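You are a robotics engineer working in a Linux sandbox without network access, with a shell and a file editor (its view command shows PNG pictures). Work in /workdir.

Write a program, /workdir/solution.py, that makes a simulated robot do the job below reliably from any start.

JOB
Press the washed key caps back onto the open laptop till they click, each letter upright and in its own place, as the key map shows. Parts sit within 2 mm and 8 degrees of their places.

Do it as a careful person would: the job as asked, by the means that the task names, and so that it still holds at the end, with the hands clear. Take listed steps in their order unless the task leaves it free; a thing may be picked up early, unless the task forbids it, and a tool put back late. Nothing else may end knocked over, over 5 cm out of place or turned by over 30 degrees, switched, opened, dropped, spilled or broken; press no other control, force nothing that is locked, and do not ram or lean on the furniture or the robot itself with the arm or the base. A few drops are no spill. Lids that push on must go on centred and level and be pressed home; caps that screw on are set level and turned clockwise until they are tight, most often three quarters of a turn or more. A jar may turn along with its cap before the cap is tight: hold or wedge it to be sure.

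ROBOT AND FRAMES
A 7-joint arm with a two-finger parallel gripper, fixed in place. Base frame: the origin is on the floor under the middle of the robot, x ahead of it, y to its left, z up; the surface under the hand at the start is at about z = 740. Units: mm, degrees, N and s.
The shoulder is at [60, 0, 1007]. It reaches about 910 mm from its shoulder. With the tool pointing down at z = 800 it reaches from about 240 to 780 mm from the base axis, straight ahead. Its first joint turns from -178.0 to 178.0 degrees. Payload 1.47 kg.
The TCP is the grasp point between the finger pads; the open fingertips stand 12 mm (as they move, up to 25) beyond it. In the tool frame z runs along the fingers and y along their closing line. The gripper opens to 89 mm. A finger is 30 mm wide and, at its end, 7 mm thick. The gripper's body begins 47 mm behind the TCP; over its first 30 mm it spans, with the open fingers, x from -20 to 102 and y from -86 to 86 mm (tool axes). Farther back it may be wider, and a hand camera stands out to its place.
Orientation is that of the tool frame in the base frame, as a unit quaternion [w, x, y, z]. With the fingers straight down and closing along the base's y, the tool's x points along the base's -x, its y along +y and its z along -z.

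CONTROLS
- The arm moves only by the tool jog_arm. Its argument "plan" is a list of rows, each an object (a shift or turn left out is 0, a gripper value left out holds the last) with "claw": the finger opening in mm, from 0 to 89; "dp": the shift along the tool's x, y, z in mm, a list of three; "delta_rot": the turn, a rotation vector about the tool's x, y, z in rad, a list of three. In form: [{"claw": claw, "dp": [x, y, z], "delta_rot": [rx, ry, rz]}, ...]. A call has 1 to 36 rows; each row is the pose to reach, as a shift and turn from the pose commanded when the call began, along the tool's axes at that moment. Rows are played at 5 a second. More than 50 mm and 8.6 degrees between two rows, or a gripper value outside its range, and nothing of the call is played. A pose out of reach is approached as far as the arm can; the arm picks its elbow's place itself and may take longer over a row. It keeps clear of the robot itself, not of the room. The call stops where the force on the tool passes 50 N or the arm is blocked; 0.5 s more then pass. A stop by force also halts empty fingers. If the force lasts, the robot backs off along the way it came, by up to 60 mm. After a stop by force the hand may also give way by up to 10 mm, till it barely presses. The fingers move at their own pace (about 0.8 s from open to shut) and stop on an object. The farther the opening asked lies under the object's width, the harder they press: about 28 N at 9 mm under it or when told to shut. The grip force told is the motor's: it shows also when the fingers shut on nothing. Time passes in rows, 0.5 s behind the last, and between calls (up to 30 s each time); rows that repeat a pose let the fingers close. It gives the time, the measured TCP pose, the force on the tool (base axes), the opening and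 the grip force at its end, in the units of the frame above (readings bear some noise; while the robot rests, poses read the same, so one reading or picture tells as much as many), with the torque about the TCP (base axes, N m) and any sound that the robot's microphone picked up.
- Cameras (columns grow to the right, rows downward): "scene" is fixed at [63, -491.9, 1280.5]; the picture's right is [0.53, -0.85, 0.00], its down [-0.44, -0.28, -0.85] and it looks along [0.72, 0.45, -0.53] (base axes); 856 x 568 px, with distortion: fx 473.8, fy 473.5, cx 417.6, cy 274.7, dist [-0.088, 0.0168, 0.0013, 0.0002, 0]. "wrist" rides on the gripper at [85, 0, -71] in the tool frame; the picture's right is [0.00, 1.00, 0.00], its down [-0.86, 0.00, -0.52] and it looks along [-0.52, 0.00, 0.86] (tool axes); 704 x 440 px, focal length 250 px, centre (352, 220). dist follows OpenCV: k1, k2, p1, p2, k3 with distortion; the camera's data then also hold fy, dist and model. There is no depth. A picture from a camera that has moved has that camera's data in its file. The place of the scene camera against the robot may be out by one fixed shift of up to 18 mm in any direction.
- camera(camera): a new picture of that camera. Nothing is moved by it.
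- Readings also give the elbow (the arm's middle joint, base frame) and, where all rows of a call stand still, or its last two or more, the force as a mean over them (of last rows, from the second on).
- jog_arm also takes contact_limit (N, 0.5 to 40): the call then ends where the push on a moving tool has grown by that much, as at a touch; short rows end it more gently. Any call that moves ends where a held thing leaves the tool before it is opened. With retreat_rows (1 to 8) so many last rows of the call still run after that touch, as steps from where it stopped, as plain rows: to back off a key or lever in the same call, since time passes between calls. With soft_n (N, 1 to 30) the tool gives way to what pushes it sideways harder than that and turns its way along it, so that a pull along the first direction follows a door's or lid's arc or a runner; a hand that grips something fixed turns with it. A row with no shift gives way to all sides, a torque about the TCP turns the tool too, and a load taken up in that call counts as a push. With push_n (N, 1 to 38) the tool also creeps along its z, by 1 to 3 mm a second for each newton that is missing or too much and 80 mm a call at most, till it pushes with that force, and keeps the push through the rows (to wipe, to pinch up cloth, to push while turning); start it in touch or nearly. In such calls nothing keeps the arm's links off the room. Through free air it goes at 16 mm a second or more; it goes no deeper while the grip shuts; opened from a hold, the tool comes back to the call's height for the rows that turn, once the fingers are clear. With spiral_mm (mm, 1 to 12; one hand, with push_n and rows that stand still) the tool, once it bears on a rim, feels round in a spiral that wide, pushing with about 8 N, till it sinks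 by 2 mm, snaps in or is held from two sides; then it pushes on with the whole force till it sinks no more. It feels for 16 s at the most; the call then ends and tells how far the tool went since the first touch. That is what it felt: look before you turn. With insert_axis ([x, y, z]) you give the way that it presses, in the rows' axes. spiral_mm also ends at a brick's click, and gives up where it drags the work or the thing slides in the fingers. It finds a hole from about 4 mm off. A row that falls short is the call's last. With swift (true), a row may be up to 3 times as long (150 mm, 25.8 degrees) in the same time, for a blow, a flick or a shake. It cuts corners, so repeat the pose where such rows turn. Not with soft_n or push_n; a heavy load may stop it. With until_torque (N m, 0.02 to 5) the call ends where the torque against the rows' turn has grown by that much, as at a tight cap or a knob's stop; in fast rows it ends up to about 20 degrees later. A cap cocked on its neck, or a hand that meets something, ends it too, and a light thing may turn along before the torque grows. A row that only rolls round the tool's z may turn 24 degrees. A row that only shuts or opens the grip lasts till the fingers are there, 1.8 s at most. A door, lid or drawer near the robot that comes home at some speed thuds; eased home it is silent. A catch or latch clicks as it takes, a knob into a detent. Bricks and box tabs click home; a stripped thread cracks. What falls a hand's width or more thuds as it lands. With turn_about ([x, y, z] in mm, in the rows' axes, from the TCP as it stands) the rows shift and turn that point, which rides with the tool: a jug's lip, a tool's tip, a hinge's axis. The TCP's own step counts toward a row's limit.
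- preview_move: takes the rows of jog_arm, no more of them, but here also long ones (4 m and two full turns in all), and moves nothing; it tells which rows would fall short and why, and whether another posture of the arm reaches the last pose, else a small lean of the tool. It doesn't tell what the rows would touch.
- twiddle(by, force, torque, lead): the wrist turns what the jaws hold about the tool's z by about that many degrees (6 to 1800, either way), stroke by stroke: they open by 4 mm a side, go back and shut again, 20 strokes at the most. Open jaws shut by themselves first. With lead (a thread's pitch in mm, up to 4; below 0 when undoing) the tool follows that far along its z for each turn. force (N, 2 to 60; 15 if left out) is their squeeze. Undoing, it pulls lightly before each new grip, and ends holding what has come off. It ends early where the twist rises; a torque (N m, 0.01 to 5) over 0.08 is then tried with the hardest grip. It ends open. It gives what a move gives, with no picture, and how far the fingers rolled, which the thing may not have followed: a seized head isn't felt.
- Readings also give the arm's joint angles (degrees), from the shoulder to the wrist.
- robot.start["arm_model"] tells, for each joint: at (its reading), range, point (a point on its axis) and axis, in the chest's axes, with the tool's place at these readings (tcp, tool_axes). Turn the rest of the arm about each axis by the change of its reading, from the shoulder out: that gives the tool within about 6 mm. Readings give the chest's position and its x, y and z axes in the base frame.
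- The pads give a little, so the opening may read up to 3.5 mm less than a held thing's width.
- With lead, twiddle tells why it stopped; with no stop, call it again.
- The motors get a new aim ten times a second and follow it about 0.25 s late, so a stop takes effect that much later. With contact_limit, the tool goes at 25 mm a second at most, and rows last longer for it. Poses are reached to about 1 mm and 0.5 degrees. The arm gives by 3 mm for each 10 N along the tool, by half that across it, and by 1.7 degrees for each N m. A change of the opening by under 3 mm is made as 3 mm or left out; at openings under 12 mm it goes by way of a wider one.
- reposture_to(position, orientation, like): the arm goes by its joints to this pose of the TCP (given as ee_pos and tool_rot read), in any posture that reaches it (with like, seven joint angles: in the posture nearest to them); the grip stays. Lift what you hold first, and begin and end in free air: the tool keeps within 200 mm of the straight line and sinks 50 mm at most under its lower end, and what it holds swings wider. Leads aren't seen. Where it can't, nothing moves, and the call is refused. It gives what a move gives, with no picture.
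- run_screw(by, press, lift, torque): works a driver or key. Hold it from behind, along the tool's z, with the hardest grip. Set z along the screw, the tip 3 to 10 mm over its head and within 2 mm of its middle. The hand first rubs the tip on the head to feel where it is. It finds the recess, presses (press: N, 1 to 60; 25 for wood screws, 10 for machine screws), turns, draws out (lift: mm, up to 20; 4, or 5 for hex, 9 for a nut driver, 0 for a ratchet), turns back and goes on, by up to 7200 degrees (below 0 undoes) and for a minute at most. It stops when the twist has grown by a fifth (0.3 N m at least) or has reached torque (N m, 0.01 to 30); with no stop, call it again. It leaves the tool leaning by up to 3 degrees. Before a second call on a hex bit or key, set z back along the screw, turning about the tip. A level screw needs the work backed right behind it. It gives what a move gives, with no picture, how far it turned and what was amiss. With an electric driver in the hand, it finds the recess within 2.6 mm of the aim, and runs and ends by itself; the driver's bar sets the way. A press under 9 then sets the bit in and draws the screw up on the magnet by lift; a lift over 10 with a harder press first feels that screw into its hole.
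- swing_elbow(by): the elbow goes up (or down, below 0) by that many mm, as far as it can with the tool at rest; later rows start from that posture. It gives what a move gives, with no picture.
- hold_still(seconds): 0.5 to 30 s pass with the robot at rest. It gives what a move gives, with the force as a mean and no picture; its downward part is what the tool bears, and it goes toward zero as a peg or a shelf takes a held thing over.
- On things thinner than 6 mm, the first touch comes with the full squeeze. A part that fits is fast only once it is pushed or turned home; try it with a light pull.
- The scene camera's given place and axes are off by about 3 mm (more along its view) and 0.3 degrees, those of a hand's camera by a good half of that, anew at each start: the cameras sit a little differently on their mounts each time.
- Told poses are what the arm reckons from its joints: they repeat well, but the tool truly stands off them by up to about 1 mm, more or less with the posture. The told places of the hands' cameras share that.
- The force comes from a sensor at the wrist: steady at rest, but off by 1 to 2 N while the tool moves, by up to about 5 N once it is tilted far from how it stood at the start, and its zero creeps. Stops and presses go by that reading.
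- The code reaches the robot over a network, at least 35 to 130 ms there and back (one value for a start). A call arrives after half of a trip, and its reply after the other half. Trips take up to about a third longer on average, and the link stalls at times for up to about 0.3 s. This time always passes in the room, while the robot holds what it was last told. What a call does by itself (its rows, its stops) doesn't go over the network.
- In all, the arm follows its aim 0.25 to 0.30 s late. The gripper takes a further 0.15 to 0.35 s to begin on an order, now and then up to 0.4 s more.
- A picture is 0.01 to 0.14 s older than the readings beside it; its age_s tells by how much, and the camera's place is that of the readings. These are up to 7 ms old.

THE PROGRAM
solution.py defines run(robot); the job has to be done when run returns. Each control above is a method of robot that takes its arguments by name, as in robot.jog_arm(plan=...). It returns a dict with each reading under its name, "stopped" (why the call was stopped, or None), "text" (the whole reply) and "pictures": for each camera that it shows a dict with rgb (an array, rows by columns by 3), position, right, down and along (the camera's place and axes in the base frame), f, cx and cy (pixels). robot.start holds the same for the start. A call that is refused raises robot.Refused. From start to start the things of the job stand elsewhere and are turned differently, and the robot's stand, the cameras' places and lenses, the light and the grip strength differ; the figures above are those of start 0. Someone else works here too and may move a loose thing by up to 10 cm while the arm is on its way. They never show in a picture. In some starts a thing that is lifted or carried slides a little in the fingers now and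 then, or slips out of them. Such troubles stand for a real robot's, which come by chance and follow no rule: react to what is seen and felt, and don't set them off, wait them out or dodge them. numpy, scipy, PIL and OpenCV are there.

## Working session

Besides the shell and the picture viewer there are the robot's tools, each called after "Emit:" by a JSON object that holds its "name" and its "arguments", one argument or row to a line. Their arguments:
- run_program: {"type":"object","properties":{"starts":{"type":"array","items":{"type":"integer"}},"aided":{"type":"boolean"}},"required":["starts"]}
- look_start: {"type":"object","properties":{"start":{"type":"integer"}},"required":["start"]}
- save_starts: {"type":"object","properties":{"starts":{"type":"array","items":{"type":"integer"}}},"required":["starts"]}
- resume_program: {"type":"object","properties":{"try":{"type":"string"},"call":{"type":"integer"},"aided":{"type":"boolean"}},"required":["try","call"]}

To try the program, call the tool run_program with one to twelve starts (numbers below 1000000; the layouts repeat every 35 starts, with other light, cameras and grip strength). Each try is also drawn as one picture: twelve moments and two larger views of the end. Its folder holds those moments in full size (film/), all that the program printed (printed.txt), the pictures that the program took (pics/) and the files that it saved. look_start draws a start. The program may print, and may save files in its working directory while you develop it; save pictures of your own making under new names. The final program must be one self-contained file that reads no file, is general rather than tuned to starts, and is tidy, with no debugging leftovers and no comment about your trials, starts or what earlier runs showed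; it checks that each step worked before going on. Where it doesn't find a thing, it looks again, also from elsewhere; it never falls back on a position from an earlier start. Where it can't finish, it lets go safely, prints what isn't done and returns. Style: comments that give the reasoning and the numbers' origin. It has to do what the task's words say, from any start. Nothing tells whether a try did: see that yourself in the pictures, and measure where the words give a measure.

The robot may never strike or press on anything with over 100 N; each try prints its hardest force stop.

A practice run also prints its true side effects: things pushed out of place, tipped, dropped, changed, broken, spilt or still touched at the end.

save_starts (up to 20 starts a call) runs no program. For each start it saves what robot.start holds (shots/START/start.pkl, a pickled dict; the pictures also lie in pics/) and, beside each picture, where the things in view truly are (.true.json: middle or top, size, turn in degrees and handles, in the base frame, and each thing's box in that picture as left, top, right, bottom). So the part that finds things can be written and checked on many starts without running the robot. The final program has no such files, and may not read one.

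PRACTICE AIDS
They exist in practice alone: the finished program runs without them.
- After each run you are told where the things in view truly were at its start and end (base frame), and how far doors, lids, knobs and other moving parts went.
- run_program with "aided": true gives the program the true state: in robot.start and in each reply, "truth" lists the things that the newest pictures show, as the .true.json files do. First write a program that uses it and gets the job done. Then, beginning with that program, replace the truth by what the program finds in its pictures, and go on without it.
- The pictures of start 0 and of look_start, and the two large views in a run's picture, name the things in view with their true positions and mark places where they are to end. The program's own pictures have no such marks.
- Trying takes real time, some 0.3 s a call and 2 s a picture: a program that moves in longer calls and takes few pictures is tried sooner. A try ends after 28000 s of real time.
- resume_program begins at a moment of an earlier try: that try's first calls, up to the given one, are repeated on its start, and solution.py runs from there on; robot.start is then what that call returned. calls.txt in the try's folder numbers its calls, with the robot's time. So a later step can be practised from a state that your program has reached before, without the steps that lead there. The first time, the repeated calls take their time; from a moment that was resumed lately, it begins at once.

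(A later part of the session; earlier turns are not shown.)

```bash
cd /workdir && sed -n 900,1500p dev/core.py
```

```text
                    plate = Frame(place.origin - PEG_HEIGHT * UP, laptop.yaw)
                    score, plate = match(view, view.white, [BOARD_PICTURES[COARSE]], COARSE, plate, 130,
                                         np.arange(-90.0, 90, 4))
                    if score < 0.55:
                        break
                    score, plate = match(view, view.white, [BOARD_PICTURES[1.0]], 1.0, plate, 8, np.arange(-4.0, 5))
                    place = plate.moved(PEG_HEIGHT * UP)
                    DBG("board", round(score, 2), place.origin.round(1), round(place.yaw, 1), view.sees(plate.at(corners)))
                    if score > 0.85 and view.sees(plate.at(corners)).all():
                        bench.board = place
                        return
        raise Trouble("the drying board was not found")

    # ---- the caps

    def may_be_cap(self, top):
        """Whether a loose cap's top can be there: on something near, and not one of the keys."""
        bench = self.bench
        blocks = bench.blocks()
        x, y, z = bench.laptop.local(top)
        if x > HINGE and -260 < y < 56:
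            return False
        if bench.laptop_block(KEYS_BLOCK).covers(top, 2) and z < KEY_TOP + 3:
            return z > -1 and any(level_distance(top, bench.seat(k).origin) < 8 for k in bench.missing)
        return (any(block.covers(top, 120) for block in blocks[1:])
                and height_under(top, blocks, -1) - 1 < top[2] < height_under(top, blocks, CAP) + CAP - 2)

    def read_caps(self, first, second, centre):
        """The caps whose legends first shows, their heights measured with second."""
        bench = self.bench
        for spot in glyph_spots(first, centre, 110):
            score, letter, frame = read_cap(first, spot)
            if letter in bench.done or not is_legend(first, score, frame):
                continue
            again, other = max((match_letter(second, letter, Frame(first.along_ray(frame.origin, z), frame.yaw), 2)
                                for z in bench.level(np.arange(MAT + 2, 14, 4))), key=lambda fit: fit[0])
            top, miss = triangulate([first, second], [frame.origin, other.origin])
            DBG("  read", letter, round(score, 3), round(again, 3), round(miss, 2), bench.laptop.local(top).round(1), self.may_be_cap(top))
            if again > READABLE - 0.05 and miss < 1.0 and self.may_be_cap(top):
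                # Where the cap's height is known, that is better than the two views' measure.
                if bench.is_on_peg(top):
                    top = first.along_ray(frame.origin, bench.level(PEG_TOP + CAP_OVER_PEG))
                elif bench.is_on_palm_rest(top) and top[2] < bench.level(DECK + CAP_HEIGHT + 4):
                    top = first.along_ray(frame.origin, bench.level(DECK + CAP_HEIGHT))
                yield Cap(letter, score, Frame(top, frame.yaw))

    def is_known(self, view, points):
        """Where the view shows the laptop's sides or keys, or a cap that has been read."""
        def shows(block, depth, margin):
            heights = block.top.origin[2] - np.linspace(0, depth, 3)
            return np.any([block.covers(view.along_ray(points, z), margin) for z in heights], axis=0)

        bench = self.bench
        deck = bench.laptop_block(DECK_BLOCK)
        return np.any([shows(deck, DECK - MAT, 1) & ~shows(deck, 0, -2),
                       shows(bench.laptop_block(KEYS_BLOCK), KEY_TOP - DECK, 2.5),
                       *(shows(cap.block, CAP_HEIGHT, 1.5) for cap in bench.caps if cap.letter)], axis=0)

    def blank_caps(self, views, centre):
        """The caps that show no legend: face down, on edge or steeply tilted.

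        Outlines give only a rough height, so each is taken to lie flat on what is under it."""
        outlines = [dark_outlines(view, centre, 110, functools.partial(self.is_known, view)) for view in views]
        for pair in itertools.product(*outlines):
            middle, miss = triangulate(views, [frame.origin for frame, _, _ in pair])
            ground = height_under(middle, self.bench.blocks(), -1)
            # Out of the gloss a cap has under 40 % of white's brightness, a peg's shaded side more.
            if miss > 1.5 or not -8 < middle[2] - ground < CAP or min(tone for _, _, tone in pair) > 0.4:
                continue
            for view, (frame, size, _) in zip(views, pair):
                top = view.along_ray(frame.origin, ground + CAP_HEIGHT / 2) + CAP_HEIGHT / 2 * UP
                nearness = (view.position[2] - ground - CAP_HEIGHT) / (view.position[2] - centre[2])
                # The score lies under any legend's; the view most nearly from above wins.
                score = 0.5 - level_distance(view.position, top) / 1000
                DBG("  blank", self.bench.laptop.local(top).round(1), (size * nearness).round(1), round(frame.yaw), round(miss, 2), round(middle[2] - ground, 1), round(_, 2), round(score, 2))
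                if self.may_be_cap(top):
                    yield Cap("", score, Frame(top, frame.yaw), tuple(size * nearness))

    def enter(self, cap):
        """Keep the best sighting of each letter and of each place."""
        def is_same(other):
            return (cap.letter and other.letter == cap.letter) or level_distance(other.middle, cap.middle) < 8

        if all(cap.score > other.score for other in self.bench.caps if is_same(other)):
            self.bench.caps = [other for other in self.bench.caps if not is_same(other)] + [cap]

    def survey(self, station):
        """Enter the caps round a frame, from two views 55 mm apart in one posture."""
        arm, bench = self.arm, self.bench
        one = bench.look_down_on(station.origin, [station.yaw + 90, station.yaw + 270], 160.0)
        arm.move(arm.pose.shifted(-55 * turn(bench.laptop.yaw)[:, 0]))      # away from the screen
        self.take_in(one, arm.look(), station.origin)

    def take_in(self, one, two, centre):
        for cap in [*self.read_caps(one, two, centre), *self.read_caps(two, one, centre)]:
            self.enter(cap)
        for cap in list(self.blank_caps((one, two), centre)):
            self.enter(cap)

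    def search(self, lead=None):
        """List the caps afresh: at lead and on the board, then farther afield till none lacks."""
        bench = self.bench
        bench.caps = []
        self.find_board()
        likely = [] if lead is None else [Frame(np.r_[lead[:2], bench.level(PEG_TOP)], bench.laptop.yaw)]
        likely += [bench.board.moved([x, 0, 0]) for x in (-50, 50)]
        farther = [bench.laptop.moved([x, y, PEG_TOP]) for x, y in CAP_STATIONS]
        farther += [bench.board.moved([x, y, 0]) for x, y in ((-50, 80), (50, 80), (-150, 0), (150, 0))]
        for count, station in enumerate(likely + farther):
            if count >= len(likely) and len(bench.caps) >= len(bench.missing):
                break
            with contextlib.suppress(NoWay):
                self.survey(station)
        lettered = [cap for cap in bench.caps if cap.letter]
        if len(lettered) == len(bench.missing):
            bench.caps = lettered
        DBG("CAPS", [(c.letter, round(c.score, 2), c.top.origin.round().tolist()) for c in bench.caps if not (c.letter and bench.is_on_peg(c.top.origin))], len(bench.caps), len(bench.missing))

    def look_closer(self, cap):
        """The cap as it shows from straight above."""
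        bench = self.bench
        self.survey(Frame(np.r_[cap.middle[:2], bench.level(PEG_TOP)], bench.laptop.yaw))
        near = [other for other in bench.caps if level_distance(other.middle, cap.middle) < 12]
        if not near:
            raise Trouble("no cap is there after all")
        cap = min(near, key=lambda other: level_distance(other.middle, cap.middle))
        bench.caps = [other for other in bench.caps if other is not cap]
        return cap


# ---------------------------------------------------------------------------------------- job

class Grasp(NamedTuple):
    """Poses with a cap between the fingers on its peg and over its seat, and where its top is
    in the tool frame."""
    pick: Pose
    place: Pose
    hold: np.ndarray


class Job:
    def __init__(self, robot):
        self.arm = Arm(robot)
        self.bench = Bench(self.arm)
        self.finder = Finder(self.bench)
        self.failed_at = []
        self.dice = np.random.default_rng(0)

    def failures(self, cap):
        return sum(level_distance(cap.middle, place) < 10 for place in self.failed_at)

    # ---- taking and leaving

    def close_on(self, goal, height):
        """Lower the open fingers from height to goal, shut them and lift the cap a little.

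        Tells the pose in which they shut."""
        arm = self.arm
        arm.aim(goal.with_edge_at(height), tolerance=0.8)
        if arm.sink(arm.measured.tcp[2] - goal.tcp[2], touch=4.0, step=2.0):
            DBG("met", arm.measured.tcp[2] - goal.tcp[2])
            if arm.measured.tcp[2] > goal.tcp[2] + 2.0:
                raise Trouble("the fingers met something beside the cap")
            arm.move(arm.pose.shifted(0.7 * UP), linger=1)
        arm.grip(PINCH)
        shut = arm.measured
        DBG("grip", arm.width, arm.reading["gripper_force"], (shut.tcp - goal.tcp).round(1), arm.reading["wrist_force"])
        arm.rise(8, step=3.0)
        if not self.holds_cap():
            raise Trouble("the fingers did not get the cap")
        return shut

    def holds_cap(self):
        """Something between the pads, as wide as a cap or its diagonal."""
        return PINCH + 1.5 < self.arm.width < 24 and self.arm.reading["gripper_force"] > 5

    def set_down(self, most):
        """Lower the held cap till it or a finger touches, and leave it there."""
        arm = self.arm
        touched = arm.sink(most, touch=2.0)
        DBG("set down", touched, self.bench.laptop.local(arm.measured.low_edge).round(1))
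        arm.grip(max(OPEN, arm.width + 5))
        arm.rise(12, step=4.0)
        if not touched:
            raise Trouble("nothing was under the cap")

    def let_go(self):
        """After a trouble: leave whatever is held on what lies under it, and get the hand clear."""
        with contextlib.suppress(Trouble):
            if self.holds_cap():
                self.set_down(self.arm.pose.low_edge[2] - self.bench.level(MAT - 3))
            elif self.arm.width > PINCH + 1.5 and self.arm.reading["gripper_force"] > 5:
                self.arm.grip(min(WIDE, self.arm.width + 5))
        with contextlib.suppress(Trouble):
            self.arm.rise(max(0.0, self.bench.level(TRAVEL) - self.arm.pose.low_edge[2]), step=15.0)

    # ---- from the peg to the seat

    def carry_route(self, begin, top, place):
        """The way of a cap whose top is at top, with the hand at begin.

        It leaves the board along a lane between the pegs, where a cap that slips lands flat on
        the plate, and is turned upright before it comes to its row's bare seats."""
        bench = self.bench
        stops = [begin.with_edge_at(bench.level(CARRY))]
        if bench.is_on_peg(top):
            (x, y, _), (to_x, to_y, _) = bench.board.local(top), bench.board.local(place.low_edge)
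            side = np.sign(to_y)
            lane = x + ROW_GAP / 2 * np.sign(to_x - x if abs(x) < 1.5 * ROW_GAP else -x)
            # The lane's entry is given twice, or the arm would cut that corner.
            path = [(lane, y), (lane, y), (lane, side * COLUMN_GAP)] if side * y < COLUMN_GAP / 2 else []
            path.append((lane if path else x, side * (HALF_BOARD[1] + 15)))
            poses = (stops[0].shifted((bench.board.at([*point, 0]) - top) * [1, 1, 0]) for point in path)
            stops += list(itertools.takewhile(bench.can_take, poses))
        before = place.shifted(30 * turn(bench.laptop.yaw)[:, 1])
        return stops + bench.route(stops[-1], before, height=CARRY) + [place]

    def plan_grasp(self, cap):
        """The easiest of the grasps by any two sides. Leaning stretches the arm's reach; the cap
        then sits near the fingers' low edge."""
        arm, bench, ways = self.arm, self.bench, []
        seat = bench.seat(cap.letter)
        for lean, side in itertools.product((0.0, 8.0, -8.0, 12.0, -12.0, 15.0, -15.0), (0, 90, 180, 270)):
            hold = np.array([(HALF_FINGER - CAP / 2) * np.sign(lean), 0, TIP - GRIP_DEPTH])
            pick = pose_for(hold, cap.top.origin, cap.top.yaw + side, lean)
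            place = pose_for(hold, seat.origin, seat.yaw + side, lean).with_edge_at(bench.level(CARRY))
            others = [other.block for other in bench.caps] + bench.blocks()
            fingers = pick.at(finger_points(OPEN))
            crowded = (height_under(fingers, others, 1.0) > fingers[:, 2] + 1.5).any()
            for a, b in itertools.product(*(filter(bench.can_take, windings(p)) for p in (pick, place))):
                cost = 12 * abs(lean) + 1000 * crowded + 0.5 * arm.effort(arm.pose, a) + arm.effort(a, b)
                ways.append((cost + self.dice.uniform(0, 200 * self.failures(cap)), Grasp(a, b, hold)))
        for _, grasp in sorted(ways, key=lambda way: way[0])[:20]:
            with contextlib.suppress(NoWay):
                if arm.can_follow(bench.route(arm.pose, grasp.pick)
                                  + self.carry_route(grasp.pick, cap.top.origin, grasp.place)):
                    return grasp
        raise NoWay("no grasp reaches both the cap and its seat")

    def pick(self, cap):
        """Read the cap once more from just above, as it may have been moved, and take it."""
        arm, top = self.arm, cap.top
        arm.raise_elbow()
        grasp = self.plan_grasp(cap)
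        DBG("grasp", cap.letter, round(grasp.pick.yaw), round(grasp.place.yaw), grasp.pick.lean)
        arm.move(*self.bench.route(arm.pose, grasp.pick.with_edge_at(top.origin[2] + 8), max(OPEN, arm.width)),
                 claw=OPEN)
        view = arm.look()
        fits = {letter: match_letter(view, letter, top, 5, np.arange(-8.0, 9, 4)) for letter in LETTERS}
        score, seen = fits[cap.letter]
        DBG("hover", round(score, 3), "rival", round(max(f[0] for k, f in fits.items() if k != cap.letter), 3), top.local(seen.origin).round(2), round(seen.yaw - top.yaw, 1), arm.reading["joint angles"])
        if score < max(0.65, max(fit[0] for fit in fits.values()) - 0.05) or level_distance(seen.origin, top.origin) > 4:
            raise Trouble("the cap is not where it was")
        shut = self.close_on(grasp.pick.shifted(seen.origin - top.origin), top.origin[2] + 2)
        return grasp._replace(hold=(seen.origin - shut.tcp) @ shut.axes * [1, 0, 1])     # the fingers centre it

    def place(self, cap, grasp):
        """Carry the cap over its seat, see both in one picture, and lay it on."""
        arm, bench = self.arm, self.bench
        arm.move(*self.carry_route(arm.pose, cap.top.origin, grasp.place), step=25.0)
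        view = arm.look()
        expected = Frame(arm.measured.at(grasp.hold), bench.laptop.yaw)
        score, seen = match_letter(view, cap.letter, expected, 5, np.arange(-8.0, 9, 4))
        DBG("held", round(score, 3), ((seen.origin - expected.origin) @ arm.axes).round(2), round(seen.yaw - expected.yaw, 1), arm.width, arm.reading["joint angles"])
        if score < 0.65 or not self.holds_cap():
            raise Trouble("the cap does not sit in the fingers as it did")
        # The camera looks at 45 degrees, so a slide down the fingers shows like one across them;
        # taking half of what shows is wrong by half of either.
        centre = (seen.origin + expected.origin) / 2
        goal = arm.measured.shifted((self.finder.laptop_in(view).at(SEATS[cap.letter]) - centre) * [1, 1, 0])
        floor = bench.level(KEY_TOP + 0.8)      # the fingers stay off the neighbouring keys
        arm.aim(goal.with_edge_at(floor + 3.5))
        touched = arm.sink(arm.measured.low_edge[2] - floor, touch=3.0)
        DBG("set", touched, (arm.measured.tcp - goal.with_edge_at(floor).tcp).round(2), arm.reading["wrist_force"])
        arm.grip(LET_GO)
        arm.rise(12)

    def press(self, letter, clicks):
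        """Press the cap that lies on its seat till the count of clicks passes clicks.

        The shut fingers are wider than a key; leaned, only their low edge comes down."""
        arm, bench = self.arm, self.bench
        over = bench.seat(letter, LOOSE_TOP + 11).origin
        bench.go_to_any([(0, pose_for(low_edge_for(lean), over, arm.pose.yaw + by, lean))
                         for lean in (15.0, -15.0) for by in (0, 30, -30, 60, -60, 90, -90)],
                        0.0, linger=1, height=CARRY)
        if arm.move(arm.pose.shifted(over - arm.measured.low_edge - 9 * UP), step=3.0, touch=4.0):
            raise Trouble("something lies over the seat")
        above = arm.pose
        for force in (9.0, 16.0, 26.0):     # push fits take 6 to 30 N; no more than needed
            arm.move(above.shifted(-(6 + force) * UP), step=0.9, touch=force)
            height = bench.laptop.local(arm.measured.low_edge)[2]
            DBG("press", force, arm.clicks - clicks, bench.seat(letter).local(arm.measured.low_edge).round(2), arm.reading["wrist_force"], arm.reading.get("heard"))
            arm.move(above)
            # Shut fingertips are 0.8 mm shorter than TIP, so a cap that is home stops them lower
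            # than KEY_TOP, and one that rests on something else higher than LOOSE_TOP.
            if arm.clicks > clicks or height > LOOSE_TOP:
                break
        if arm.clicks == clicks and height > KEY_TOP - 0.3:
            raise Trouble("the cap did not click")
        bench.done.add(letter)

    def fit(self, cap):
        grasp = self.pick(cap)
        clicks = self.arm.clicks
        self.place(cap, grasp)
        if not self.finder.shows_on_seat(self.arm.look(), [cap.letter], LOOSE_TOP):
            raise Trouble("the cap does not lie on its seat")
        self.press(cap.letter, clicks)

    # ---- caps that went astray

    def grips_for(self, cap, margin):
        """(cost, pose, opening) of the grips that fit between the things round a cap, margin mm off.

        The lanes between the pegs are narrower than a finger. A leaning hand gets a corner of its
        fingers into one; an upright hand can open wide and sweep the cap in between two pegs."""
        bench = self.bench
        blocks = [block for block in bench.blocks() + [other.block for other in bench.caps]
                  if block.covers(cap.middle, 50)]
        outline = cap.top.moved(-CAP_HEIGHT * UP).at(
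            [(x * cap.size[0], y * cap.size[1], 0) for x, y in itertools.product((-0.5, 0, 0.5), repeat=2)])
        flank = [(x, 0, z) for x in np.arange(-7.5, 8) for z in np.arange(-2.5, 3)]     # one to a mm2
        styles = [(lean, along, 0) for lean in (0.0, 15.0, -15.0, -30.0, -45.0) for along in range(-12, 13, 3)]
        styles += [(0.0, along, aside) for along in (-6, 0, 6) for aside in range(-14, 15, 2) if aside]
        yaws = [cap.top.yaw + by for by in range(0, 360, 15)]
        yaws += [thing.yaw + by for thing in (bench.board, bench.laptop) for by in range(0, 360, 90)]
        for yaw in yaws:
            frame = Frame(cap.middle, yaw)
            extent = np.ptp(frame.local(outline)[:, 1])
            askew = abs(wrap(4 * (yaw - cap.top.yaw))) / 4
            if extent < PINCH + 2:
                continue
            for (lean, along, aside), slack in itertools.product(styles, (2.0, 6.0)):
                sweep = outline + np.linspace(0, 1, 5)[:, None, None] * (frame.at([0, aside, 0]) - frame.origin)
                if aside and (height_under(sweep, blocks, 0.3) > sweep[..., 2] + 2).any():
                    continue
                opening = extent + 2 * (abs(aside) + slack)
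                pose = pose_for(low_edge_for(lean), frame.at([along, aside, -4]), yaw, lean)
                fingers = pose.at(finger_points(opening))
                pose = pose.shifted(max(0.0, (height_under(fingers, blocks, margin) - fingers[:, 2]).max() + 0.7) * UP)
                x, _, z = ((frame.at(flank) - pose.tcp) @ pose.axes).T
                area = np.sum((abs(x) < HALF_FINGER) & (z < TIP))
                if area >= 14:      # a finger's corner that is 4 mm down the cap's side holds it
                    cost = askew + 0.4 * abs(lean) + abs(aside) + 0.5 * abs(along) - min(area, 45) - 2 * slack
                    yield 20 * cost, pose, opening

    def grab(self, cap):
        """Take a cap however it lies; tells where its middle is in the tool frame.

        The dice make another grip win where one has failed before."""
        bench = self.bench
        height = max(cap.top.origin[2] + 8, bench.level(KEY_TOP + 4))
        grips = [(cost + price + self.dice.uniform(0, 400 * self.failures(cap)), pose, opening)
                 for margin, price in ((2.0, 0), (0.8, 300)) for cost, pose, opening in self.grips_for(cap, margin)
                 if any(bench.can_take(p, opening) for p in windings(pose))]
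        grips = sorted(grips, key=lambda grip: grip[0])[:60]
        if not grips:
            raise Trouble("the fingers have no room beside the cap")
        widest = max(opening for _, _, opening in grips)
        cost, goal, opening = grips[bench.go_to_any([(c, pose.with_edge_at(height)) for c, pose, _ in grips], widest)]
        goal = goal._replace(yaw=self.arm.pose.yaw)
        DBG("GRAB", round(cost / 20), "askew", round(wrap(4 * (goal.yaw - cap.top.yaw)) / 4), "lean", goal.lean, "hold", ((cap.middle - goal.tcp) @ goal.axes).round(1), "opening", round(opening), "edge", bench.laptop.local(goal.low_edge).round(1))
        self.arm.grip(opening)
        shut = self.close_on(goal, height)
        return (cap.middle - shut.tcp) @ shut.axes * [1, 0, 1]

    def bring_out(self, cap):
        """Move a cap to the palm rest, where it lies flat and free on all sides."""
        arm, bench = self.arm, self.bench
        spot = max(bench.laptop.at(PALM_SPOTS),
                   key=lambda spot: min([40] + [level_distance(spot, other.middle) for other in bench.caps]))
        hold = self.grab(cap)
        bench.go_to_any([(0, pose_for(hold, spot, arm.pose.yaw + by, arm.pose.lean).with_edge_at(spot[2] + 14))
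                         for by in range(0, 360, 30)], PINCH)
        self.set_down(18)
        return spot

    def plan_turning(self):
        """A free peg, and the yaw at which the hand can swing over it."""
        arm, bench, ways = self.arm, self.bench, []
        for peg, side in itertools.product(bench.board.at(PEGS), (0, 90, 180, 270)):
            if all(level_distance(peg, cap.middle) > 30 for cap in bench.caps):
                for pose in windings(Pose(peg, bench.board.yaw + side, 0.0)):
                    swing = [pose_for(TURN_HOLD, peg + 2 * UP, pose.yaw, lean) for lean in np.linspace(*TURN_LEANS, 9)]
                    if all(map(bench.can_take, swing)):
                        ways.append((np.mean([arm.effort(arm.pose, p) for p in swing]), peg, swing))
        for _, peg, swing in sorted(ways, key=lambda way: way[0])[:12]:
            with contextlib.suppress(NoWay):
                if arm.can_follow(bench.route(arm.pose, swing[4]) + [swing[0], swing[-1]]):
                    return peg, swing[0].yaw
        raise NoWay("no free peg is in reach to turn the cap over on")

    def turn_over(self, cap):
        """Turn a cap that lies face down by two quarter turns, one that stands on edge by one.

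        It is done on top of a peg: the fingers straddle it, so they can lean far without meeting
        the ground. The hand takes the cap leaning back, swings over and sets it down again."""
        arm = self.arm
        peg, yaw = self.plan_turning()
        middles = [CAP / 2] if min(cap.size) < 11 else [CAP_HEIGHT / 2, CAP / 2]
        DBG("TURN", peg.round(), round(yaw), middles)
        hold = self.grab(cap)
        over = pose_for(hold, peg + (middles[0] + 7) * UP, yaw, arm.pose.lean)
        arm.move(*self.bench.route(arm.pose, over))
        arm.aim(over)
        self.set_down(11)
        for middle in middles:
            back, fore = (pose_for(TURN_HOLD, peg + 24 * UP, yaw, lean) for lean in TURN_LEANS)
            arm.move(pose_for(TURN_HOLD, peg + 24 * UP, yaw, arm.pose.lean), back)
            goal = pose_for(TURN_HOLD, peg + middle * UP, yaw, back.lean)
            self.close_on(goal, goal.low_edge[2] + 8)
            arm.move(back, fore)
            arm.aim(fore.shifted(-11 * UP))
            self.set_down(16)
        return peg

    # ---- the whole job

    def is_at_hand(self, cap):
        return bool(cap.letter) and self.bench.is_on_peg(cap.top.origin)

    def lies_on_own_seat(self, cap):
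        bench = self.bench
        return (cap.letter and level_distance(cap.middle, bench.seat(cap.letter).origin) < 8
                and cap.top.origin[2] < bench.level(LOOSE_TOP + 2.5)
                and self.finder.shows_on_seat(bench.look_at_seats((90, 180, 270), 135.0), [cap.letter], LOOSE_TOP))

    def advance(self, cap):
        """Do the next thing that a cap needs. Tells where it was left, unless that is its seat."""
        if not self.is_at_hand(cap):
            cap = self.finder.look_closer(cap)
        on_palm_rest = self.bench.is_on_palm_rest(cap.middle)
        DBG("ADVANCE", cap.letter, round(cap.score, 2), cap.top.origin.round(1), round(cap.top.yaw), np.round(cap.size, 1))
        if self.is_at_hand(cap) or (on_palm_rest and cap.letter):
            return self.fit(cap)
        if self.lies_on_own_seat(cap):
            return self.press(cap.letter, self.arm.clicks)
        return self.turn_over(cap) if on_palm_rest else self.bring_out(cap)

    def check(self):
        """Strike off the list any cap that no view of the keyboard shows in its place."""
        doubtful = set(self.bench.done)
        for sides in ((90, 180, 270), (90,), (270,)):
            if doubtful:
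                doubtful -= set(self.finder.shows_on_seat(self.bench.look_at_seats(sides, 150.0), doubtful, KEY_TOP))
        self.bench.done -= doubtful

    def work(self):
        """Fit the caps, strays first, since a stray may lie where the fingers have to go.

        Whenever a step fails or leaves a cap somewhere, the things are looked for afresh."""
        bench, finder = self.bench, self.finder
        finder.find_laptop()
        lead, empty_searches = None, 0
        for step in range(MOST_STEPS):
            cap = None
            try:
                if not bench.missing:
                    self.check()
                    if not bench.missing:
                        return
                if lead is not None or not bench.caps:
                    if step:
                        finder.follow_laptop()
                    finder.search(lead)
                    empty_searches = 0 if bench.caps else empty_searches + 1
                if empty_searches == 2:
                    return
                if bench.caps:
                    cap = min(bench.caps, key=lambda cap: (self.failures(cap), self.is_at_hand(cap),
                                                           LETTERS.index(cap.letter) if cap.letter else -1))
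                    bench.caps = [other for other in bench.caps if other is not cap]
                    lead = self.advance(cap)
            except Trouble as trouble:
                print(f"{'Cap ' + (cap.letter or 'without a legend') if cap else 'Looking'}: {trouble}.")
                DBG("TROUBLE", trouble)
                self.failed_at += [cap.middle] if cap else []
                lead = self.arm.measured.low_edge
                self.let_go()


def run(robot):
    job = Job(robot)
    try:
        job.work()
    except (Trouble, robot.Refused) as trouble:
        print(f"Gave up: {trouble}.")
        if job.bench.laptop:
            job.let_go()
    missing = job.bench.missing
    print(f"Not done: {', '.join(missing)} not fitted." if missing else "All caps have clicked into their places.")
```

```bash
cd /workdir && cat dev/brief.sh; cat dev/inject.py; cat dev/mk.sh; ls runs | tail -30; nproc; free -g
```

```text
#!/bin/bash
python3 - $1 ${2:-150} <<'P'
import sys,re
last=''; look=0; pend=None
for l in open(f'runs/{sys.argv[1]}/log.txt'):
    l=l.rstrip().replace('np.float64','').replace('  ',' ').replace('  ',' ')
    if l.startswith('look'): look=l.split()[1]; continue
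    if re.match(r' ?(read|blank|shift|fit |marks|follow|board 0\.9|keyboard|touch e|seen|Frame|grasp|set (False|True)|press 9.0 1|CAPS \[\] )',l): continue
    if re.match(r'(hover|held|seated .) (0\.[89])',l) : continue
    if re.match(r'grip 16\.[2-5]',l): continue
    if re.match(r'ADVANCE [A-Z] 0\.9\d? .* 76[01]\.\d?(e\+02)? ?\]',l) or re.match(r'ADVANCE [A-Z].*7\.60\de\+02',l): continue
    print(look,l[:int(sys.argv[2])])
P


# ---- dev only: drop caps on purpose to exercise the recovery
MOST_STEPS = 120
_place = Job.place
def _truth(job):
    shot = job.arm.robot.camera(camera="wrist")
    return shot.get("truth") or []
def place(self, cap, grasp):
    arm, bench = self.arm, self.bench
    if not hasattr(self, "rng"):
        self.rng = np.random.default_rng(int(abs(arm.robot.start["pictures"]["wrist"]["rgb"].sum())) + SEED)
        self.victims = set(self.rng.choice(LETTERS, COUNT, replace=False))
    rng = self.rng
    if cap.letter not in self.victims:
        return _place(self, cap, grasp)
    self.victims.discard(cap.letter)
    kind = rng.choice(KINDS)
    route = self.carry_route(arm.pose, cap.top.origin, grasp.place)
    if kind in ("route", "late"):
        poses = arm.steps(route, 25.0, 8.0)
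        k = int(rng.integers(1, len(poses) - 1)) if kind == "route" else int(rng.integers(max(1, len(poses) - 8), len(poses)))
        k = max(0, k - 3)
        poses = (poses + poses[-1:] * 4)[:k + 6]
        if len(poses) > 30:
            arm.move(*poses[:20]); poses = poses[20:]; k -= 20
        plan = [row | ({"claw": 24.0} if i >= k else {}) for i, row in enumerate(arm.rows(poses))]
        arm.note(arm.robot.jog_arm(plan=plan)); arm.adopt_reading()
    else:
        if kind == "board":
            spot = bench.board.at([rng.uniform(-90, 90), rng.uniform(-55, 55), 0])
        elif kind == "gap":
            spot = bench.laptop.at([rng.uniform(-80, 20), rng.uniform(35, 85), 0])
        else:
            seat = SEATS[cap.letter]
            spot = bench.laptop.at([seat[0] + rng.uniform(-3, 3), rng.uniform(seat[1] - 3, 40), 0])
        spot[2] = bench.level(rng.uniform(14, 30))
        lean = arm.pose.lean + rng.choice(LEANS)
        try:
            bench.go_to_any([(rng.uniform(0, 300) + 20 * abs(l - lean), pose_for(grasp.hold, spot, arm.pose.yaw + by, l).with_edge_at(spot[2])) for by in range(0, 360, 20) for l in (lean, (lean + arm.pose.lean) / 2, arm.pose.lean)], PINCH)
        except NoWay:
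            pass
        arm.grip(30.0)
    DBG("INJECT", cap.letter, kind, bench.laptop.local(arm.pose.low_edge).round(), round(arm.pose.lean))
    lead = arm.pose
    arm.rise(60, step=20.0); arm.grip(89.0)
    for t in _truth(self):
        if "cap" in t["name"]:
            c = np.array(t["centre"]); l = bench.laptop.local(c)
            if t["tilt"] > 1 or not (bench.is_on_peg(c + 3 * UP) or (abs(l[2] + 1.3) < 0.6 and any(level_distance(c, bench.seat(k).origin) < 2 for k in bench.done))):
                DBG("   LANDED", l.round(), "board", bench.board.local(c).round(), "tilt", t["tilt"], "yaw", t["yaw"])
    arm.move(lead.shifted(15 * UP))
    raise Trouble("injected drop")
Job.place = place
#!/bin/bash
# mk.sh SEED COUNT KINDS LEANS
(cat dev/core.py; cat dev/inject.py; echo "SEED, COUNT, KINDS, LEANS = $1, $2, '$3'.split(), $4") > solution.py
013_start19
013_start20
013_start9
014_start11
014_start13
014_start19
014_start9
015_start9
016_start9
017_start9
018_start1
018_start19
019_start11
019_start13
019_start16
019_start22
019_start23
019_start25
019_start26
019_start27
019_start28
019_start29
019_start30
019_start6
020_start0
020_start31
020_start32
020_start33
020_start34
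020_start7
2
               total        used        free      shared  buff/cache   available
Mem:               3           0           2           0           1           3
Swap:              0           0           0
```

```bash
cd /workdir && cat runs/020_start34/printed.txt | head -60; dev/brief.sh 020_start34 | cut -c1-220 | head -150
```

```text
Cap A: injected drop.
Cap Z: injected drop.
Cap S: injected drop.
Cap X: injected drop.
Cap B: injected drop.
Cap X: the cap does not lie on its seat.
Cap X: the fingers met something beside the cap.
Not done: S, B not fitted.
13 INJECT A route [ 99. 144. 11.] 0
13 TROUBLE injected drop
22 INJECT Z late [-38. -29. 11.] 0
22  LANDED [-42. 63. -19.] board [ -73. -113. -15.] tilt 0 yaw -90.0
22 TROUBLE injected drop
30 CAPS [('Z', 0.97, [589.0, -13.0, 747.0])] 14 14
32 ADVANCE Z 0.95 [589.7 -12.5 746.8] 2 [16. 16.]
32 GRAB -52 askew -2 lean 0.0 hold [ 6. 0. 22.4] opening 28 edge [-42.2 69.3 -19.9]
32 set down True [-109.5 16.2 -6.7]
40 CAPS [('Z', 0.98, [522.0, -66.0, 761.0])] 14 14
43 grip 16.9 20.4 [-0.2 -0.1 -0.1] [0.0, 0.1, -0.2]
49 INJECT S late [-19. -38. 10.] 0
49  LANDED [-22. -19. 3.] board [ -45. -193. 7.] tilt 173 yaw 92.0
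49 TROUBLE injected drop
82 INJECT X route [-40. 44. 11.] 0
82  LANDED [-22. -19. 3.] board [ -45. -193. 7.] tilt 173 yaw 92.0
82  LANDED [ 1. 98. -19.] board [-33. -74. -15.] tilt 180 yaw -35.0
82 TROUBLE injected drop
112 CAPS [('', 0.46, [633.0, 23.0, 747.0]), ('', 0.39, [627.0, 67.0, 752.0])] 12 12
114 ADVANCE 0.48 [633.2 22.1 747. ] 54 [18.4 17.7]
114 GRAB -36 askew 15 lean 0.0 hold [-12. -0. 22.2] opening 34 edge [ -2.9 86.7 -19.9]
114 set down True [-113.9 -1.9 -6.2]
146 CAPS [('', 0.48, [521.0, -69.0, 761.0])] 11 12
148 ADVANCE 0.49 [521.5 -69.5 760.9] 69 [17.1 16.4]
148 TURN [590. 63. 758.] -276 [3.0, 8.0]
148 GRAB -57 askew 0 lean 0.0 hold [ 0. 0. 22.2] opening 28 edge [-110.4 6.4 -6. ]
148 set down True [-41.7 136.8 -2.1]
148 set down True [-41.9 126.1 -7.8]
148 set down True [-42.5 125.9 -15.1]
205 INJECT B late [-22. -91. 11.] 0
205  LANDED [-26. -19. 3.] board [ -49. -193. 7.] tilt 171 yaw 86.0
205  LANDED [-34. -57. 4.] board [ -53. -232. 8.] tilt 180 yaw 71.0
205 TROUBLE injected drop
243 TROUBLE the cap does not lie on its seat
275 CAPS [('X', 0.97, [590.0, -112.0, 768.0])] 1 3
277 ADVANCE X 0.94 [ 589.9 -112. 768.4] -4 [16. 16.]
277 GRAB -57 askew 0 lean 0.0 hold [ 0. 0. 23.4] opening 28 edge [-42. -36.2 2.7]
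277 met 4.702376819360211
277 TROUBLE the fingers met something beside the cap
309 CAPS [('X', 0.98, [594.0, -109.0, 765.0])] 1 3
311 ADVANCE X 0.97 [ 594.4 -108.9 764.5] 2 [16. 16.]
```

```bash
cd /workdir && cat dev/show.py; cat dev/t20.py; dev/brief.sh 020_start34 | tail -n +52 | cut -c1-200; grep -n "look 5[0-9]\b" -A6 runs/020_start34/log.txt | head -80
```

```text
import sys,pickle,cv2,numpy as np
run=sys.argv[1]; ids=sys.argv[2:]
ims=[]
for i in ids:
    p,r,m=pickle.load(open(f'runs/{run}/v{i}.pkl','rb')); im=p['rgb'][...,::-1].copy(); cv2.putText(im,str(i),(5,20),0,0.7,(0,255,255),2); ims.append(im)
if len(ims)%2 and len(ims)>1: ims.append(ims[0]*0)
out=ims[0] if len(ims)==1 else np.vstack([np.hstack(ims[i:i+2]) for i in range(0,len(ims),2)])
if len(ims)==1: out=cv2.resize(out,None,fx=2,fy=2,interpolation=cv2.INTER_CUBIC)
cv2.imwrite('out/show.png',out)
import sys; sys.path.insert(0,'dev')
from t12 import *
# usage: run  x y z  ids...   : flattened crops round a base point
run=sys.argv[1]; p=np.array(list(map(float,sys.argv[2:5]))); ims=[]
for i in sys.argv[5:]:
    v,r,_=load(run,i); im=v.flatten(v.rgb,Frame(p,0.0),30,5.0)[...,::-1].copy(); cv2.putText(im,i,(5,20),0,0.7,(0,255,255),2); ims.append(im)
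    sp=glyph_spots(v,p,15)
    for s in sp:
        sc,l,fr=read_cap(v,s); print(i,l,round(sc,3),round(match(v,v.light,CORNER_PICTURES,FINE,fr,3,(-10,0,10))[0],3),is_legend(v,sc,fr))
while len(ims)%4: ims.append(ims[0]*0)
cv2.imwrite('out/show.png',np.vstack([np.hstack(ims[i:i+4]) for i in range(0,len(ims),4)]))
372:look 50 351
373-marks 14
374-fit [-0.16, -0.132, 0.001, -0.068, -0.082, 0.002, 0.226, 0.001, 0.001, 0.0]
375-marks 14
376-fit [-0.016, 0.004, 0.001, 0.005, -0.078, 0.002, 0.215, 0.001, 0.001, 0.0]
377-follow [-0.11 -0.03  0.  ] 0.06
378:look 51 355
379-board 0.99 [673.5  92.3 758.5] -5.7 [ True  True  True  True]
380:look 52 359
381:look 53 362
382-  read T 0.856 0.888 0.05 [  19.2 -103.7    1.4] False
383-  read S 0.864 0.862 0.01 [ 19.4 -27.2   1.3] False
384-  read A 0.858 0.892 0.03 [ 18.9 -46.    1.3] False
385-  read S 0.901 0.916 0.03 [ 20.1 -65.7   1.2] False
386-  read S 0.893 0.902 0.03 [ 19.7 -84.6   1.3] False
387-  read D 0.856 0.888 0.07 [   4.7 -109.6    1.6] False
--
395:look 54 372
396:look 55 374
397-  read T 0.979 0.981 0.17 [ 81.3 164.4  -0.4] True
398-  read R 0.983 0.985 0.11 [ 77.1 127.    0.2] True
399-  read G 0.982 0.982 0.2 [ 45.5 206.2  -0.6] True
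400-  read V 0.977 0.987 0.18 [ 37.7 131.   -0.2] True
401-  read F 0.977 0.975 0.14 [ 41.4 168.6  -0.2] True
402-  read E 0.984 0.976 0.14 [  1.8 172.7  -0.5] True
--
413:look 56 381
414:look 57 384
415-  read A 0.979 0.984 0.02 [125.8 198.7  -1.6] True
416-  read X 0.982 0.987 0.05 [121.4 160.2  -1.6] True
417-  read B 0.98 0.984 0.03 [117.2 122.4  -0.8] True
418-  read T 0.983 0.986 0.01 [ 81.4 164.2  -1.5] True
419-  read R 0.98 0.981 0.01 [ 77.5 126.4  -1.2] True
420-  read G 0.979 0.988 0.01 [ 45.5 206.2  -1.7] True
--
435:look 58 390
436:look 59 392
437-  read R 0.986 0.968 0.01 [ 7.690e+01  1.265e+02 -1.000e-01] True
438-  read V 0.983 0.98 0.02 [ 37.4 130.6  -0.5] True
439-  read F 0.984 -0.158 1.0 [ 48.  182.9 -25.6] False
440-  read E 0.986 0.977 0.02 [  1.7 172.4  -0.5] True
441-  read D 0.981 0.978 0.01 [ -2.  134.6  -0.6] True
442-  read T 0.952 0.028 0.91 [ 93.  172.1 -13.7] True
```

```bash
cd /workdir && for r in 33 7 31; do echo "=== $r"; cat runs/020_start$r/printed.txt; dev/brief.sh 020_start$r 170; done
```

```text
=== 33
Cap Z: injected drop.
Cap S: injected drop.
Cap S: the fingers met something beside the cap.
Cap X: injected drop.
Cap E: injected drop.
Cap D: injected drop.
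Cap without a legend: no cap is there after all.
Cap without a legend: the fingers have no room beside the cap.
Cap E: the cap is not where it was.
Cap E: the cap is not where it was.
Cap E: the cap is not where it was.
Cap E: the cap is not where it was.
Cap E: the cap is not where it was.
Cap E: the cap is not where it was.
Cap E: the cap is not where it was.
All caps have clicked into their places.
17 INJECT Z late [-38. -29. 10.] 0
17  LANDED [-56. 50. -5.] board [ -17. -156. -1.] tilt 0 yaw -93.0
17 TROUBLE injected drop
25 CAPS [('Z', 0.98, [576.0, -74.0, 761.0])] 13 13
27 GRAB -54 askew 0 lean 0.0 hold [ 6. 0. 22.6] opening 28 edge [-55.7 56.7 -6. ]
27 set down True [-109.8 15.8 -6.1]
35 CAPS [('Z', 0.96, [522.0, -115.0, 761.0])] 13 13
44 INJECT S route [ 8. 172. 10.] 0
44  LANDED [ 24. 232. -13.] board [21. 39. -9.] tilt 0 yaw -94.0
44 TROUBLE injected drop
52 CAPS [('S', 0.99, [656.0, 107.0, 754.0])] 11 11
54 ADVANCE S 0.98 [655.7 107.6 753.2] -5 [16. 16.]
54 GRAB -35 askew 0 lean 0.0 hold [-6. -4. 21.5] opening 36 edge [ 29.2 228.5 -14.4]
54 met 3.9019997369391604
54 TROUBLE the fingers met something beside the cap
62 CAPS [('S', 0.99, [656.0, 107.0, 754.0])] 11 11
63 INJECT X route [-36. -18. 11.] 0
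63  LANDED [ 24. 232. -13.] board [21. 39. -9.] tilt 0 yaw -94.0
63  LANDED [-26. 15. 4.] board [ 20. -183. 8.] tilt 0 yaw -106.0
63 TROUBLE injected drop
71 CAPS [('X', 0.95, [605.0, -111.0, 771.0]), ('S', 0.98, [656.0, 107.0, 753.0])] 11 11
73 ADVANCE X 0.97 [ 605.9 -110.2 769. ] 344 [16. 16.]
73 GRAB -57 askew 0 lean 0.0 hold [ 0. 0. 22.8] opening 28 edge [-26.1 15.1 2.7]
73 set down True [-109.9 10.3 -6.2]
81 CAPS [('X', 0.98, [522.0, -115.0, 761.0]), ('S', 0.98, [655.0, 107.0, 753.0])] 11 11
87 INJECT E route [-41. 132. 12.] 0
87  LANDED [-23. 196. -13.] board [-17. -6. -9.] tilt 180 yaw -99.0
87  LANDED [ 24. 232. -13.] board [21. 40. -9.] tilt 0 yaw -94.0
87 TROUBLE injected drop
95 CAPS [('S', 0.99, [656.0, 107.0, 753.0]), ('', 0.48, [609.0, 71.0, 752.0])] 10 10
97 ADVANCE 0.49 [608.7 70.9 752.5] 81 [17.2 17.7]
97 GRAB -29 askew -4 lean 0.0 hold [ 6. 6. 22.2] opening 42 edge [-27.9 203.4 -14.4]
97 set down True [-116.7 11.6 -6.8]
105 CAPS [('', 0.49, [522.0, -116.0, 761.0]), ('S', 0.98, [655.0, 107.0, 753.0])] 10 10
107 ADVANCE 0.49 [ 522.3 -115.7 760.9] 78 [17. 16.3]
107 TURN [540. 54. 758.] -283 [3.0, 8.0]
107 GRAB -57 askew 0 lean 0.0 hold [ 0. 0. 22.2] opening 28 edge [-109.6 9.5 -6. ]
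107 set down True [-91.9 177.9 -2. ]
107 set down True [-94.6 166.2 -6.6]
107 set down True [-93.9 166.4 -14.8]
115 CAPS [('S', 0.99, [656.0, 107.0, 753.0])] 10 10
116 grip 16.7 15.7 [ 0.3 -0.2 -0.4] [-0.2, -0.1, 0.0]
116 INJECT D route [-41. 86. 10.] 0
116  LANDED [ 24. 232. -13.] board [21. 39. -9.] tilt 0 yaw -94.0
116  LANDED [-75. 174. -13.] board [-63. -39. -9.] tilt 180 yaw -98.0
116 TROUBLE injected drop
124 CAPS [('', 0.43, [588.0, -99.0, 761.0]), ('', 0.45, [557.0, 50.0, 752.0]), ('', 0.42, [665.0, 105.0, 764.0]), ('S', 0.99, [656.0, 107.0, 753.0]), ('', 0.46, [662.0, 39.0,
126 TROUBLE no cap is there after all
134 CAPS [('', 0.45, [557.0, 50.0, 752.0]), ('', 0.4, [656.0, 36.0, 752.0]), ('S', 0.99, [656.0, 108.0, 753.0])] 11 10
136 ADVANCE 0.48 [557.3 48.7 752.5] 78 [16.7 15.5]
136 TROUBLE the fingers have no room beside the cap
144 CAPS [('', 0.44, [557.0, 50.0, 752.0]), ('S', 0.99, [656.0, 107.0, 753.0])] 10 10
167 ADVANCE 0.49 [557.3 49.1 752.5] 81 [16.6 15.7]
167 GRAB -35 askew 0 lean 0.0 hold [-9. 0. 22.2] opening 29 edge [-65.5 173.5 -14.4]
167 set down True [-100.1 8.2 -5.8]
175 CAPS [('', 0.49, [522.0, -117.0, 761.0]), ('S', 0.98, [656.0, 107.0, 753.0])] 3 3
177 ADVANCE 0.49 [ 522.1 -116.2 760.9] 82 [16.9 16.2]
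177 TURN [549. 91. 758.] -283 [3.0, 8.0]
177 GRAB -57 askew 0 lean 0.0 hold [ 0. 0. 22.2] opening 28 edge [-109.7 9.6 -6. ]
177 set down True [-82.4 216. -3. ]
177 set down True [-84.7 204.5 -9.9]
177 set down True [-85.6 204.3 -15. ]
185 CAPS [('S', 0.99, [656.0, 107.0, 753.0])] 3 3
190 ADVANCE S 0.98 [656. 107.6 754.1] -4 [16. 16.]
190 GRAB -29 askew 0 lean 0.0 hold [ 6. 2. 20.6] opening 24 edge [ 18.5 235.7 -14.4]
190 set down True [-115.8 10.4 -6.6]
198 CAPS [('S', 0.98, [522.0, -116.0, 761.0])] 2 2
204 hover 0.431 rival 0.426 [1.83 0.34 0. ] 8.0 [5.9, 17.8, 0.7, 125.8, -0.6, 36.4, 22.3]
204 TROUBLE the cap is not where it was
213 hover 0.288 rival 0.325 [2.1 0.63 0. ] 8.0 [10.9, 21.2, -5.5, 118.8, 6.7, 47.9, 16.0]
213 TROUBLE the cap is not where it was
222 hover 0.474 rival 0.46 [1.94 0.51 0. ] 4.4 [23.7, 15.8, -16.4, 132.2, 3.8, 25.1, 19.2]
222 TROUBLE the cap is not where it was
231 hover 0.564 rival 0.545 [2.18 0.52 0. ] 6.0 [36.8, 15.8, -28.2, 135.7, 7.5, 19.6, 18.6]
231 TROUBLE the cap is not where it was
240 hover 0.44 rival 0.45 [1.87 0.49 0. ] 5.6 [38.4, 21.0, -32.2, 125.6, 18.1, 37.5, 8.7]
240 TROUBLE the cap is not where it was
249 hover 0.217 rival 0.339 [1.95 5.32 0. ] 8.0 [38.7, 28.5, -36.5, 113.8, 24.4, 56.9, 2.5]
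249 TROUBLE the cap is not where it was
258 hover 0.467 rival 0.453 [2.05 0.46 0. ] 5.3 [44.2, 19.0, -35.9, 131.7, 17.1, 26.6, 11.6]
258 TROUBLE the cap is not where it was
=== 7
Cap Q: injected drop.
Cap S: injected drop.
Cap X: injected drop.
Cap E: injected drop.
Cap C: stopped in row 4: the held thing left the tool.
Cap without a legend: the fingers have no room beside the cap.
Cap V: injected drop.
Cap without a legend: the fingers have no room beside the cap.
Cap without a legend: no posture reaches the place.
Cap without a legend: no posture reaches the place.
All caps have clicked into their places.
10 INJECT Q route [ 26. 169. 11.] 0
10 TROUBLE injected drop
28 INJECT S route [-36. 74. 11.] 0
28  LANDED [ 72. 95. -19.] board [-11. -76. -16.] tilt 0 yaw -88.0
28 TROUBLE injected drop
36 CAPS [('S', 0.97, [703.0, -80.0, 748.0])] 12 12
38 ADVANCE S 0.96 [704. -79.6 747. ] -1 [16. 16.]
38 GRAB -51 askew -1 lean 0.0 hold [-6. -2. 22.3] opening 32 edge [ 69.5 90. -19.9]
38 set down True [-108.8 2.8 -6.2]
46 CAPS [('S', 0.98, [523.0, -166.0, 761.0])] 12 12
52 INJECT X late [-36. -40. 10.] -12
52  LANDED [-34. 12. 4.] board [-113. -163. 7.] tilt 0 yaw -99.0
52 TROUBLE injected drop
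60 CAPS [('X', 0.97, [599.0, -163.0, 770.0])] 11 11
62 ADVANCE X 0.97 [ 598.3 -163.3 769.8] 350 [16. 16.]
62 GRAB -57 askew 0 lean 0.0 hold [ 0. 0. 22.1] opening 28 edge [-33.8 11.9 2.7]
62 set down True [-110.4 9.8 -5.9]
70 CAPS [('X', 0.98, [522.0, -166.0, 761.0])] 11 11
76 INJECT E late [ -0. -23. 9.] 0
76  LANDED [ 5. 23. 4.] board [ -74. -151. 7.] tilt 0 yaw -90.0
76 TROUBLE injected drop
84 CAPS [('E', 0.94, [637.0, -151.0, 770.0])] 10 10
86 ADVANCE E 0.95 [ 637.2 -151.3 769.2] 0 [16. 16.]
86 GRAB -57 askew 0 lean 0.0 hold [ 0. 0. 22.7] opening 28 edge [ 5.1 24. 2.7]
86 set down True [-110.1 10. -5. ]
94 CAPS [('E', 0.98, [522.0, -166.0, 761.0])] 10 10
103 TROUBLE stopped in row 4: the held thing left the tool
111 CAPS [('', 0.46, [663.0, 32.0, 753.0])] 8 8
113 ADVANCE 0.49 [662.5 31.8 752.6] 90 [17.1 16.1]
113 TROUBLE the fingers have no room beside the cap
121 CAPS [('', 0.45, [663.0, 32.0, 753.0])] 8 8
128 INJECT V route [-53. -56. 11.] 0
128  LANDED [ 31. 207. -13.] board [-55. 34. -10.] tilt 180 yaw 179.0
128  LANDED [-32. 11. 4.] board [-111. -164. 7.] tilt 0 yaw -129.0
128 TROUBLE injected drop
138 CAPS [('', 0.45, [663.0, 32.0, 753.0]), ('V', 0.97, [600.0, -164.0, 770.0])] 6 6
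140 ADVANCE V 0.96 [ 600.1 -164.1 770.3] 322 [16. 16.]
140 GRAB -57 askew 0 lean 0.0 hold [ 0. 0. 21.6] opening 28 edge [-32. 11.1 2.7]
140 set down True [-110.2 9. -6. ]
148 CAPS [('V', 0.98, [522.0, -165.0, 761.0]), ('', 0.45, [663.0, 33.0, 753.0])] 6 6
164 ADVANCE 0.48 [662.4 32. 752.6] 90 [16.6 16.1]
164 TROUBLE the fingers have no room beside the cap
172 CAPS [('', 0.48, [662.0, 33.0, 753.0])] 2 2
177 ADVANCE 0.48 [663.6 31.9 752.6] 90 [16.1 18.2]
177 TROUBLE no posture reaches the place
185 CAPS [('', 0.48, [663.0, 32.0, 753.0])] 1 1
187 ADVANCE 0.49 [663.6 32.3 752.6] 90 [16.1 17.6]
187 TROUBLE no posture reaches the place
195 CAPS [('', 0.48, [664.0, 32.0, 753.0])] 1 1
197 ADVANCE 0.49 [663.5 31.8 752.6] 90 [16.6 17.6]
197 GRAB -31 askew -2 lean 0.0 hold [ 6. 4. 22.2] opening 37 edge [ 25.1 211.4 -14.4]
197 grip 17.2 16.5 [0.4 0.1 0. ] [-1.2, 0.5, -0.3]
197 set down True [-116.1 10.4 -6.5]
205 CAPS [('', 0.49, [521.0, -164.0, 761.0])] 1 1
207 ADVANCE 0.49 [ 520.9 -164. 761. ] 87 [16.8 16.6]
207 TURN [635. -40. 759.] -272 [3.0, 8.0]
207 GRAB -57 askew 0 lean 0.0 hold [ 0. 0. 22.2] opening 29 edge [-111.2 11.1 -6. ]
207 set down True [ 2.3 135.8 -1.4]
207 set down True [ 2.3 123.7 -9.5]
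207 set down True [ 2.6 123. -14.9]
=== 31
Cap Q: injected drop.
Cap X: injected drop.
Cap E: injected drop.
Cap E: the fingers have no room beside the cap.
Cap D: injected drop.
Cap V: injected drop.
All caps have clicked into their places.
10 INJECT Q route [ 2. 185. 11.] 0
10  LANDED [-19. 220. -7.] board [-40. 32. -4.] tilt 54 yaw -172.0
10 TROUBLE injected drop
36 CAPS [('', 0.44, [612.0, 193.0, 752.0])] 15 15
49 INJECT X route [ 83. 119. 10.] 0
49  LANDED [-19. 220. -7.] board [-40. 32. -4.] tilt 54 yaw -172.0
49  LANDED [ 86. 190. -12.] board [64. -1. -9.] tilt 180 yaw 2.0
49 TROUBLE injected drop
75 CAPS [('', 0.48, [718.0, 166.0, 752.0]), ('', 0.44, [613.0, 194.0, 752.0])] 11 11
77 ADVANCE 0.46 [718.2 165.5 752.4] 0 [18.2 17.1]
77 GRAB -40 askew 2 lean 0.0 hold [ 0. 0. 22.2] opening 30 edge [ 87.1 190.5 -14.4]
77 set down True [-110.2 9.7 -6.9]
103 CAPS [('', 0.49, [522.0, -15.0, 761.0]), ('', 0.44, [612.0, 194.0, 752.0])] 11 11
105 ADVANCE 0.49 [521.3 -15.4 760.8] 3 [16.4 16.4]
105 TURN [574. 124. 758.] -268 [3.0, 8.0]
105 GRAB -57 askew 0 lean 0.0 hold [ 0. 0. 22.2] opening 28 edge [-110.3 10.2 -6. ]
105 set down True [-57.3 150. -2.2]
105 set down True [-56.5 137. -8.6]
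105 set down True [-57.5 137. -15.1]
113 CAPS [('', 0.48, [612.0, 195.0, 764.0])] 11 11
117 INJECT E late [16. 41. 11.] 0
117  LANDED [-19. 220. -7.] board [-40. 32. -4.] tilt 54 yaw -172.0
117  LANDED [ 6. 154. -12.] board [-17. -35. -9.] tilt 0 yaw -91.0
117 TROUBLE injected drop
143 CAPS [('E', 0.98, [637.0, 130.0, 752.0]), ('', 0.43, [613.0, 194.0, 752.0])] 10 10
145 ADVANCE E 0.97 [636.9 129.7 753. ] 357 [16. 16.]
145 TROUBLE the fingers have no room beside the cap
153 CAPS [('', 0.46, [611.0, 197.0, 764.0]), ('E', 0.98, [637.0, 130.0, 752.0])] 10 10
154 INJECT D late [-20. -57. 11.] 0
154  LANDED [-19. 220. -7.] board [-40. 32. -4.] tilt 54 yaw -172.0
154  LANDED [ 6. 154. -12.] board [-17. -35. -9.] tilt 0 yaw -91.0
154  LANDED [-18. 32. 5.] board [ -44. -156. 8.] tilt 0 yaw -92.0
154 TROUBLE injected drop
164 CAPS [('E', 0.98, [638.0, 130.0, 752.0]), ('', 0.48, [612.0, 195.0, 764.0]), ('D', 0.94, [614.0, 8.0, 770.0])] 10 10
166 ADVANCE D 0.94 [613.6 7.2 769.8] 2 [16. 16.]
166 GRAB -57 askew 0 lean 0.0 hold [ 0. 0. 21.9] opening 28 edge [-18. 32.5 2.7]
166 set down True [-109.6 10.2 -6.6]
174 CAPS [('D', 0.97, [522.0, -15.0, 761.0]), ('E', 0.97, [637.0, 130.0, 753.0]), ('', 0.48, [613.0, 196.0, 752.0])] 10 10
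177 grip 16.6 16.4 [-0.5 0.1 0.2] [-0.4, 0.0, 0.1]
189 INJECT V late [-18. -30. 11.] 0
189  LANDED [-19. 220. -7.] board [-40. 32. -4.] tilt 54 yaw -172.0
189  LANDED [ 6. 154. -12.] board [-17. -35. -9.] tilt 0 yaw -91.0
189  LANDED [-6. 29. 5.] board [ -32. -160. 8.] tilt 0 yaw -123.0
189 TROUBLE injected drop
197 CAPS [('V', 0.96, [625.0, 4.0, 769.0]), ('E', 0.98, [638.0, 130.0, 752.0]), ('', 0.48, [612.0, 195.0, 764.0])] 6 6
199 ADVANCE V 0.96 [625.1 4.1 769.5] 327 [16. 16.]
199 GRAB -57 askew 0 lean 0.0 hold [ 0. 0. 22.2] opening 28 edge [-6.5 29.3 2.7]
199 set down True [-109.7 10.1 -5.9]
225 CAPS [('E', 0.99, [637.0, 130.0, 752.0]), ('V', 0.98, [521.0, -15.0, 761.0]), ('', 0.44, [613.0, 194.0, 752.0])] 6 6
241 ADVANCE 0.49 [612.2 196.5 764.4] 8 [16. 14.]
241 GRAB -55 askew 0 lean 0.0 hold [-0. -2. 22.2] opening 32 edge [-20.8 221.4 -2.4]
241 grip 16.6 16.6 [ 0.7 -0.1 0.5] [-0.6, 0.2, 2.5]
241 set down True [-110.1 9.2 5.8]
249 CAPS [('Q', 0.98, [522.0, -11.0, 761.0]), ('E', 0.98, [637.0, 129.0, 752.0])] 2 2
256 ADVANCE E 0.98 [636.8 129.6 752.7] 0 [16. 16.]
256 GRAB -37 askew 0 lean 0.0 hold [ 0. -4. 21.9] opening 36 edge [ 5.5 150.8 -14.4]
256 set down True [-110.3 10. -6.4]
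264 CAPS [('E', 0.97, [523.0, -15.0, 761.0])] 1 1
```

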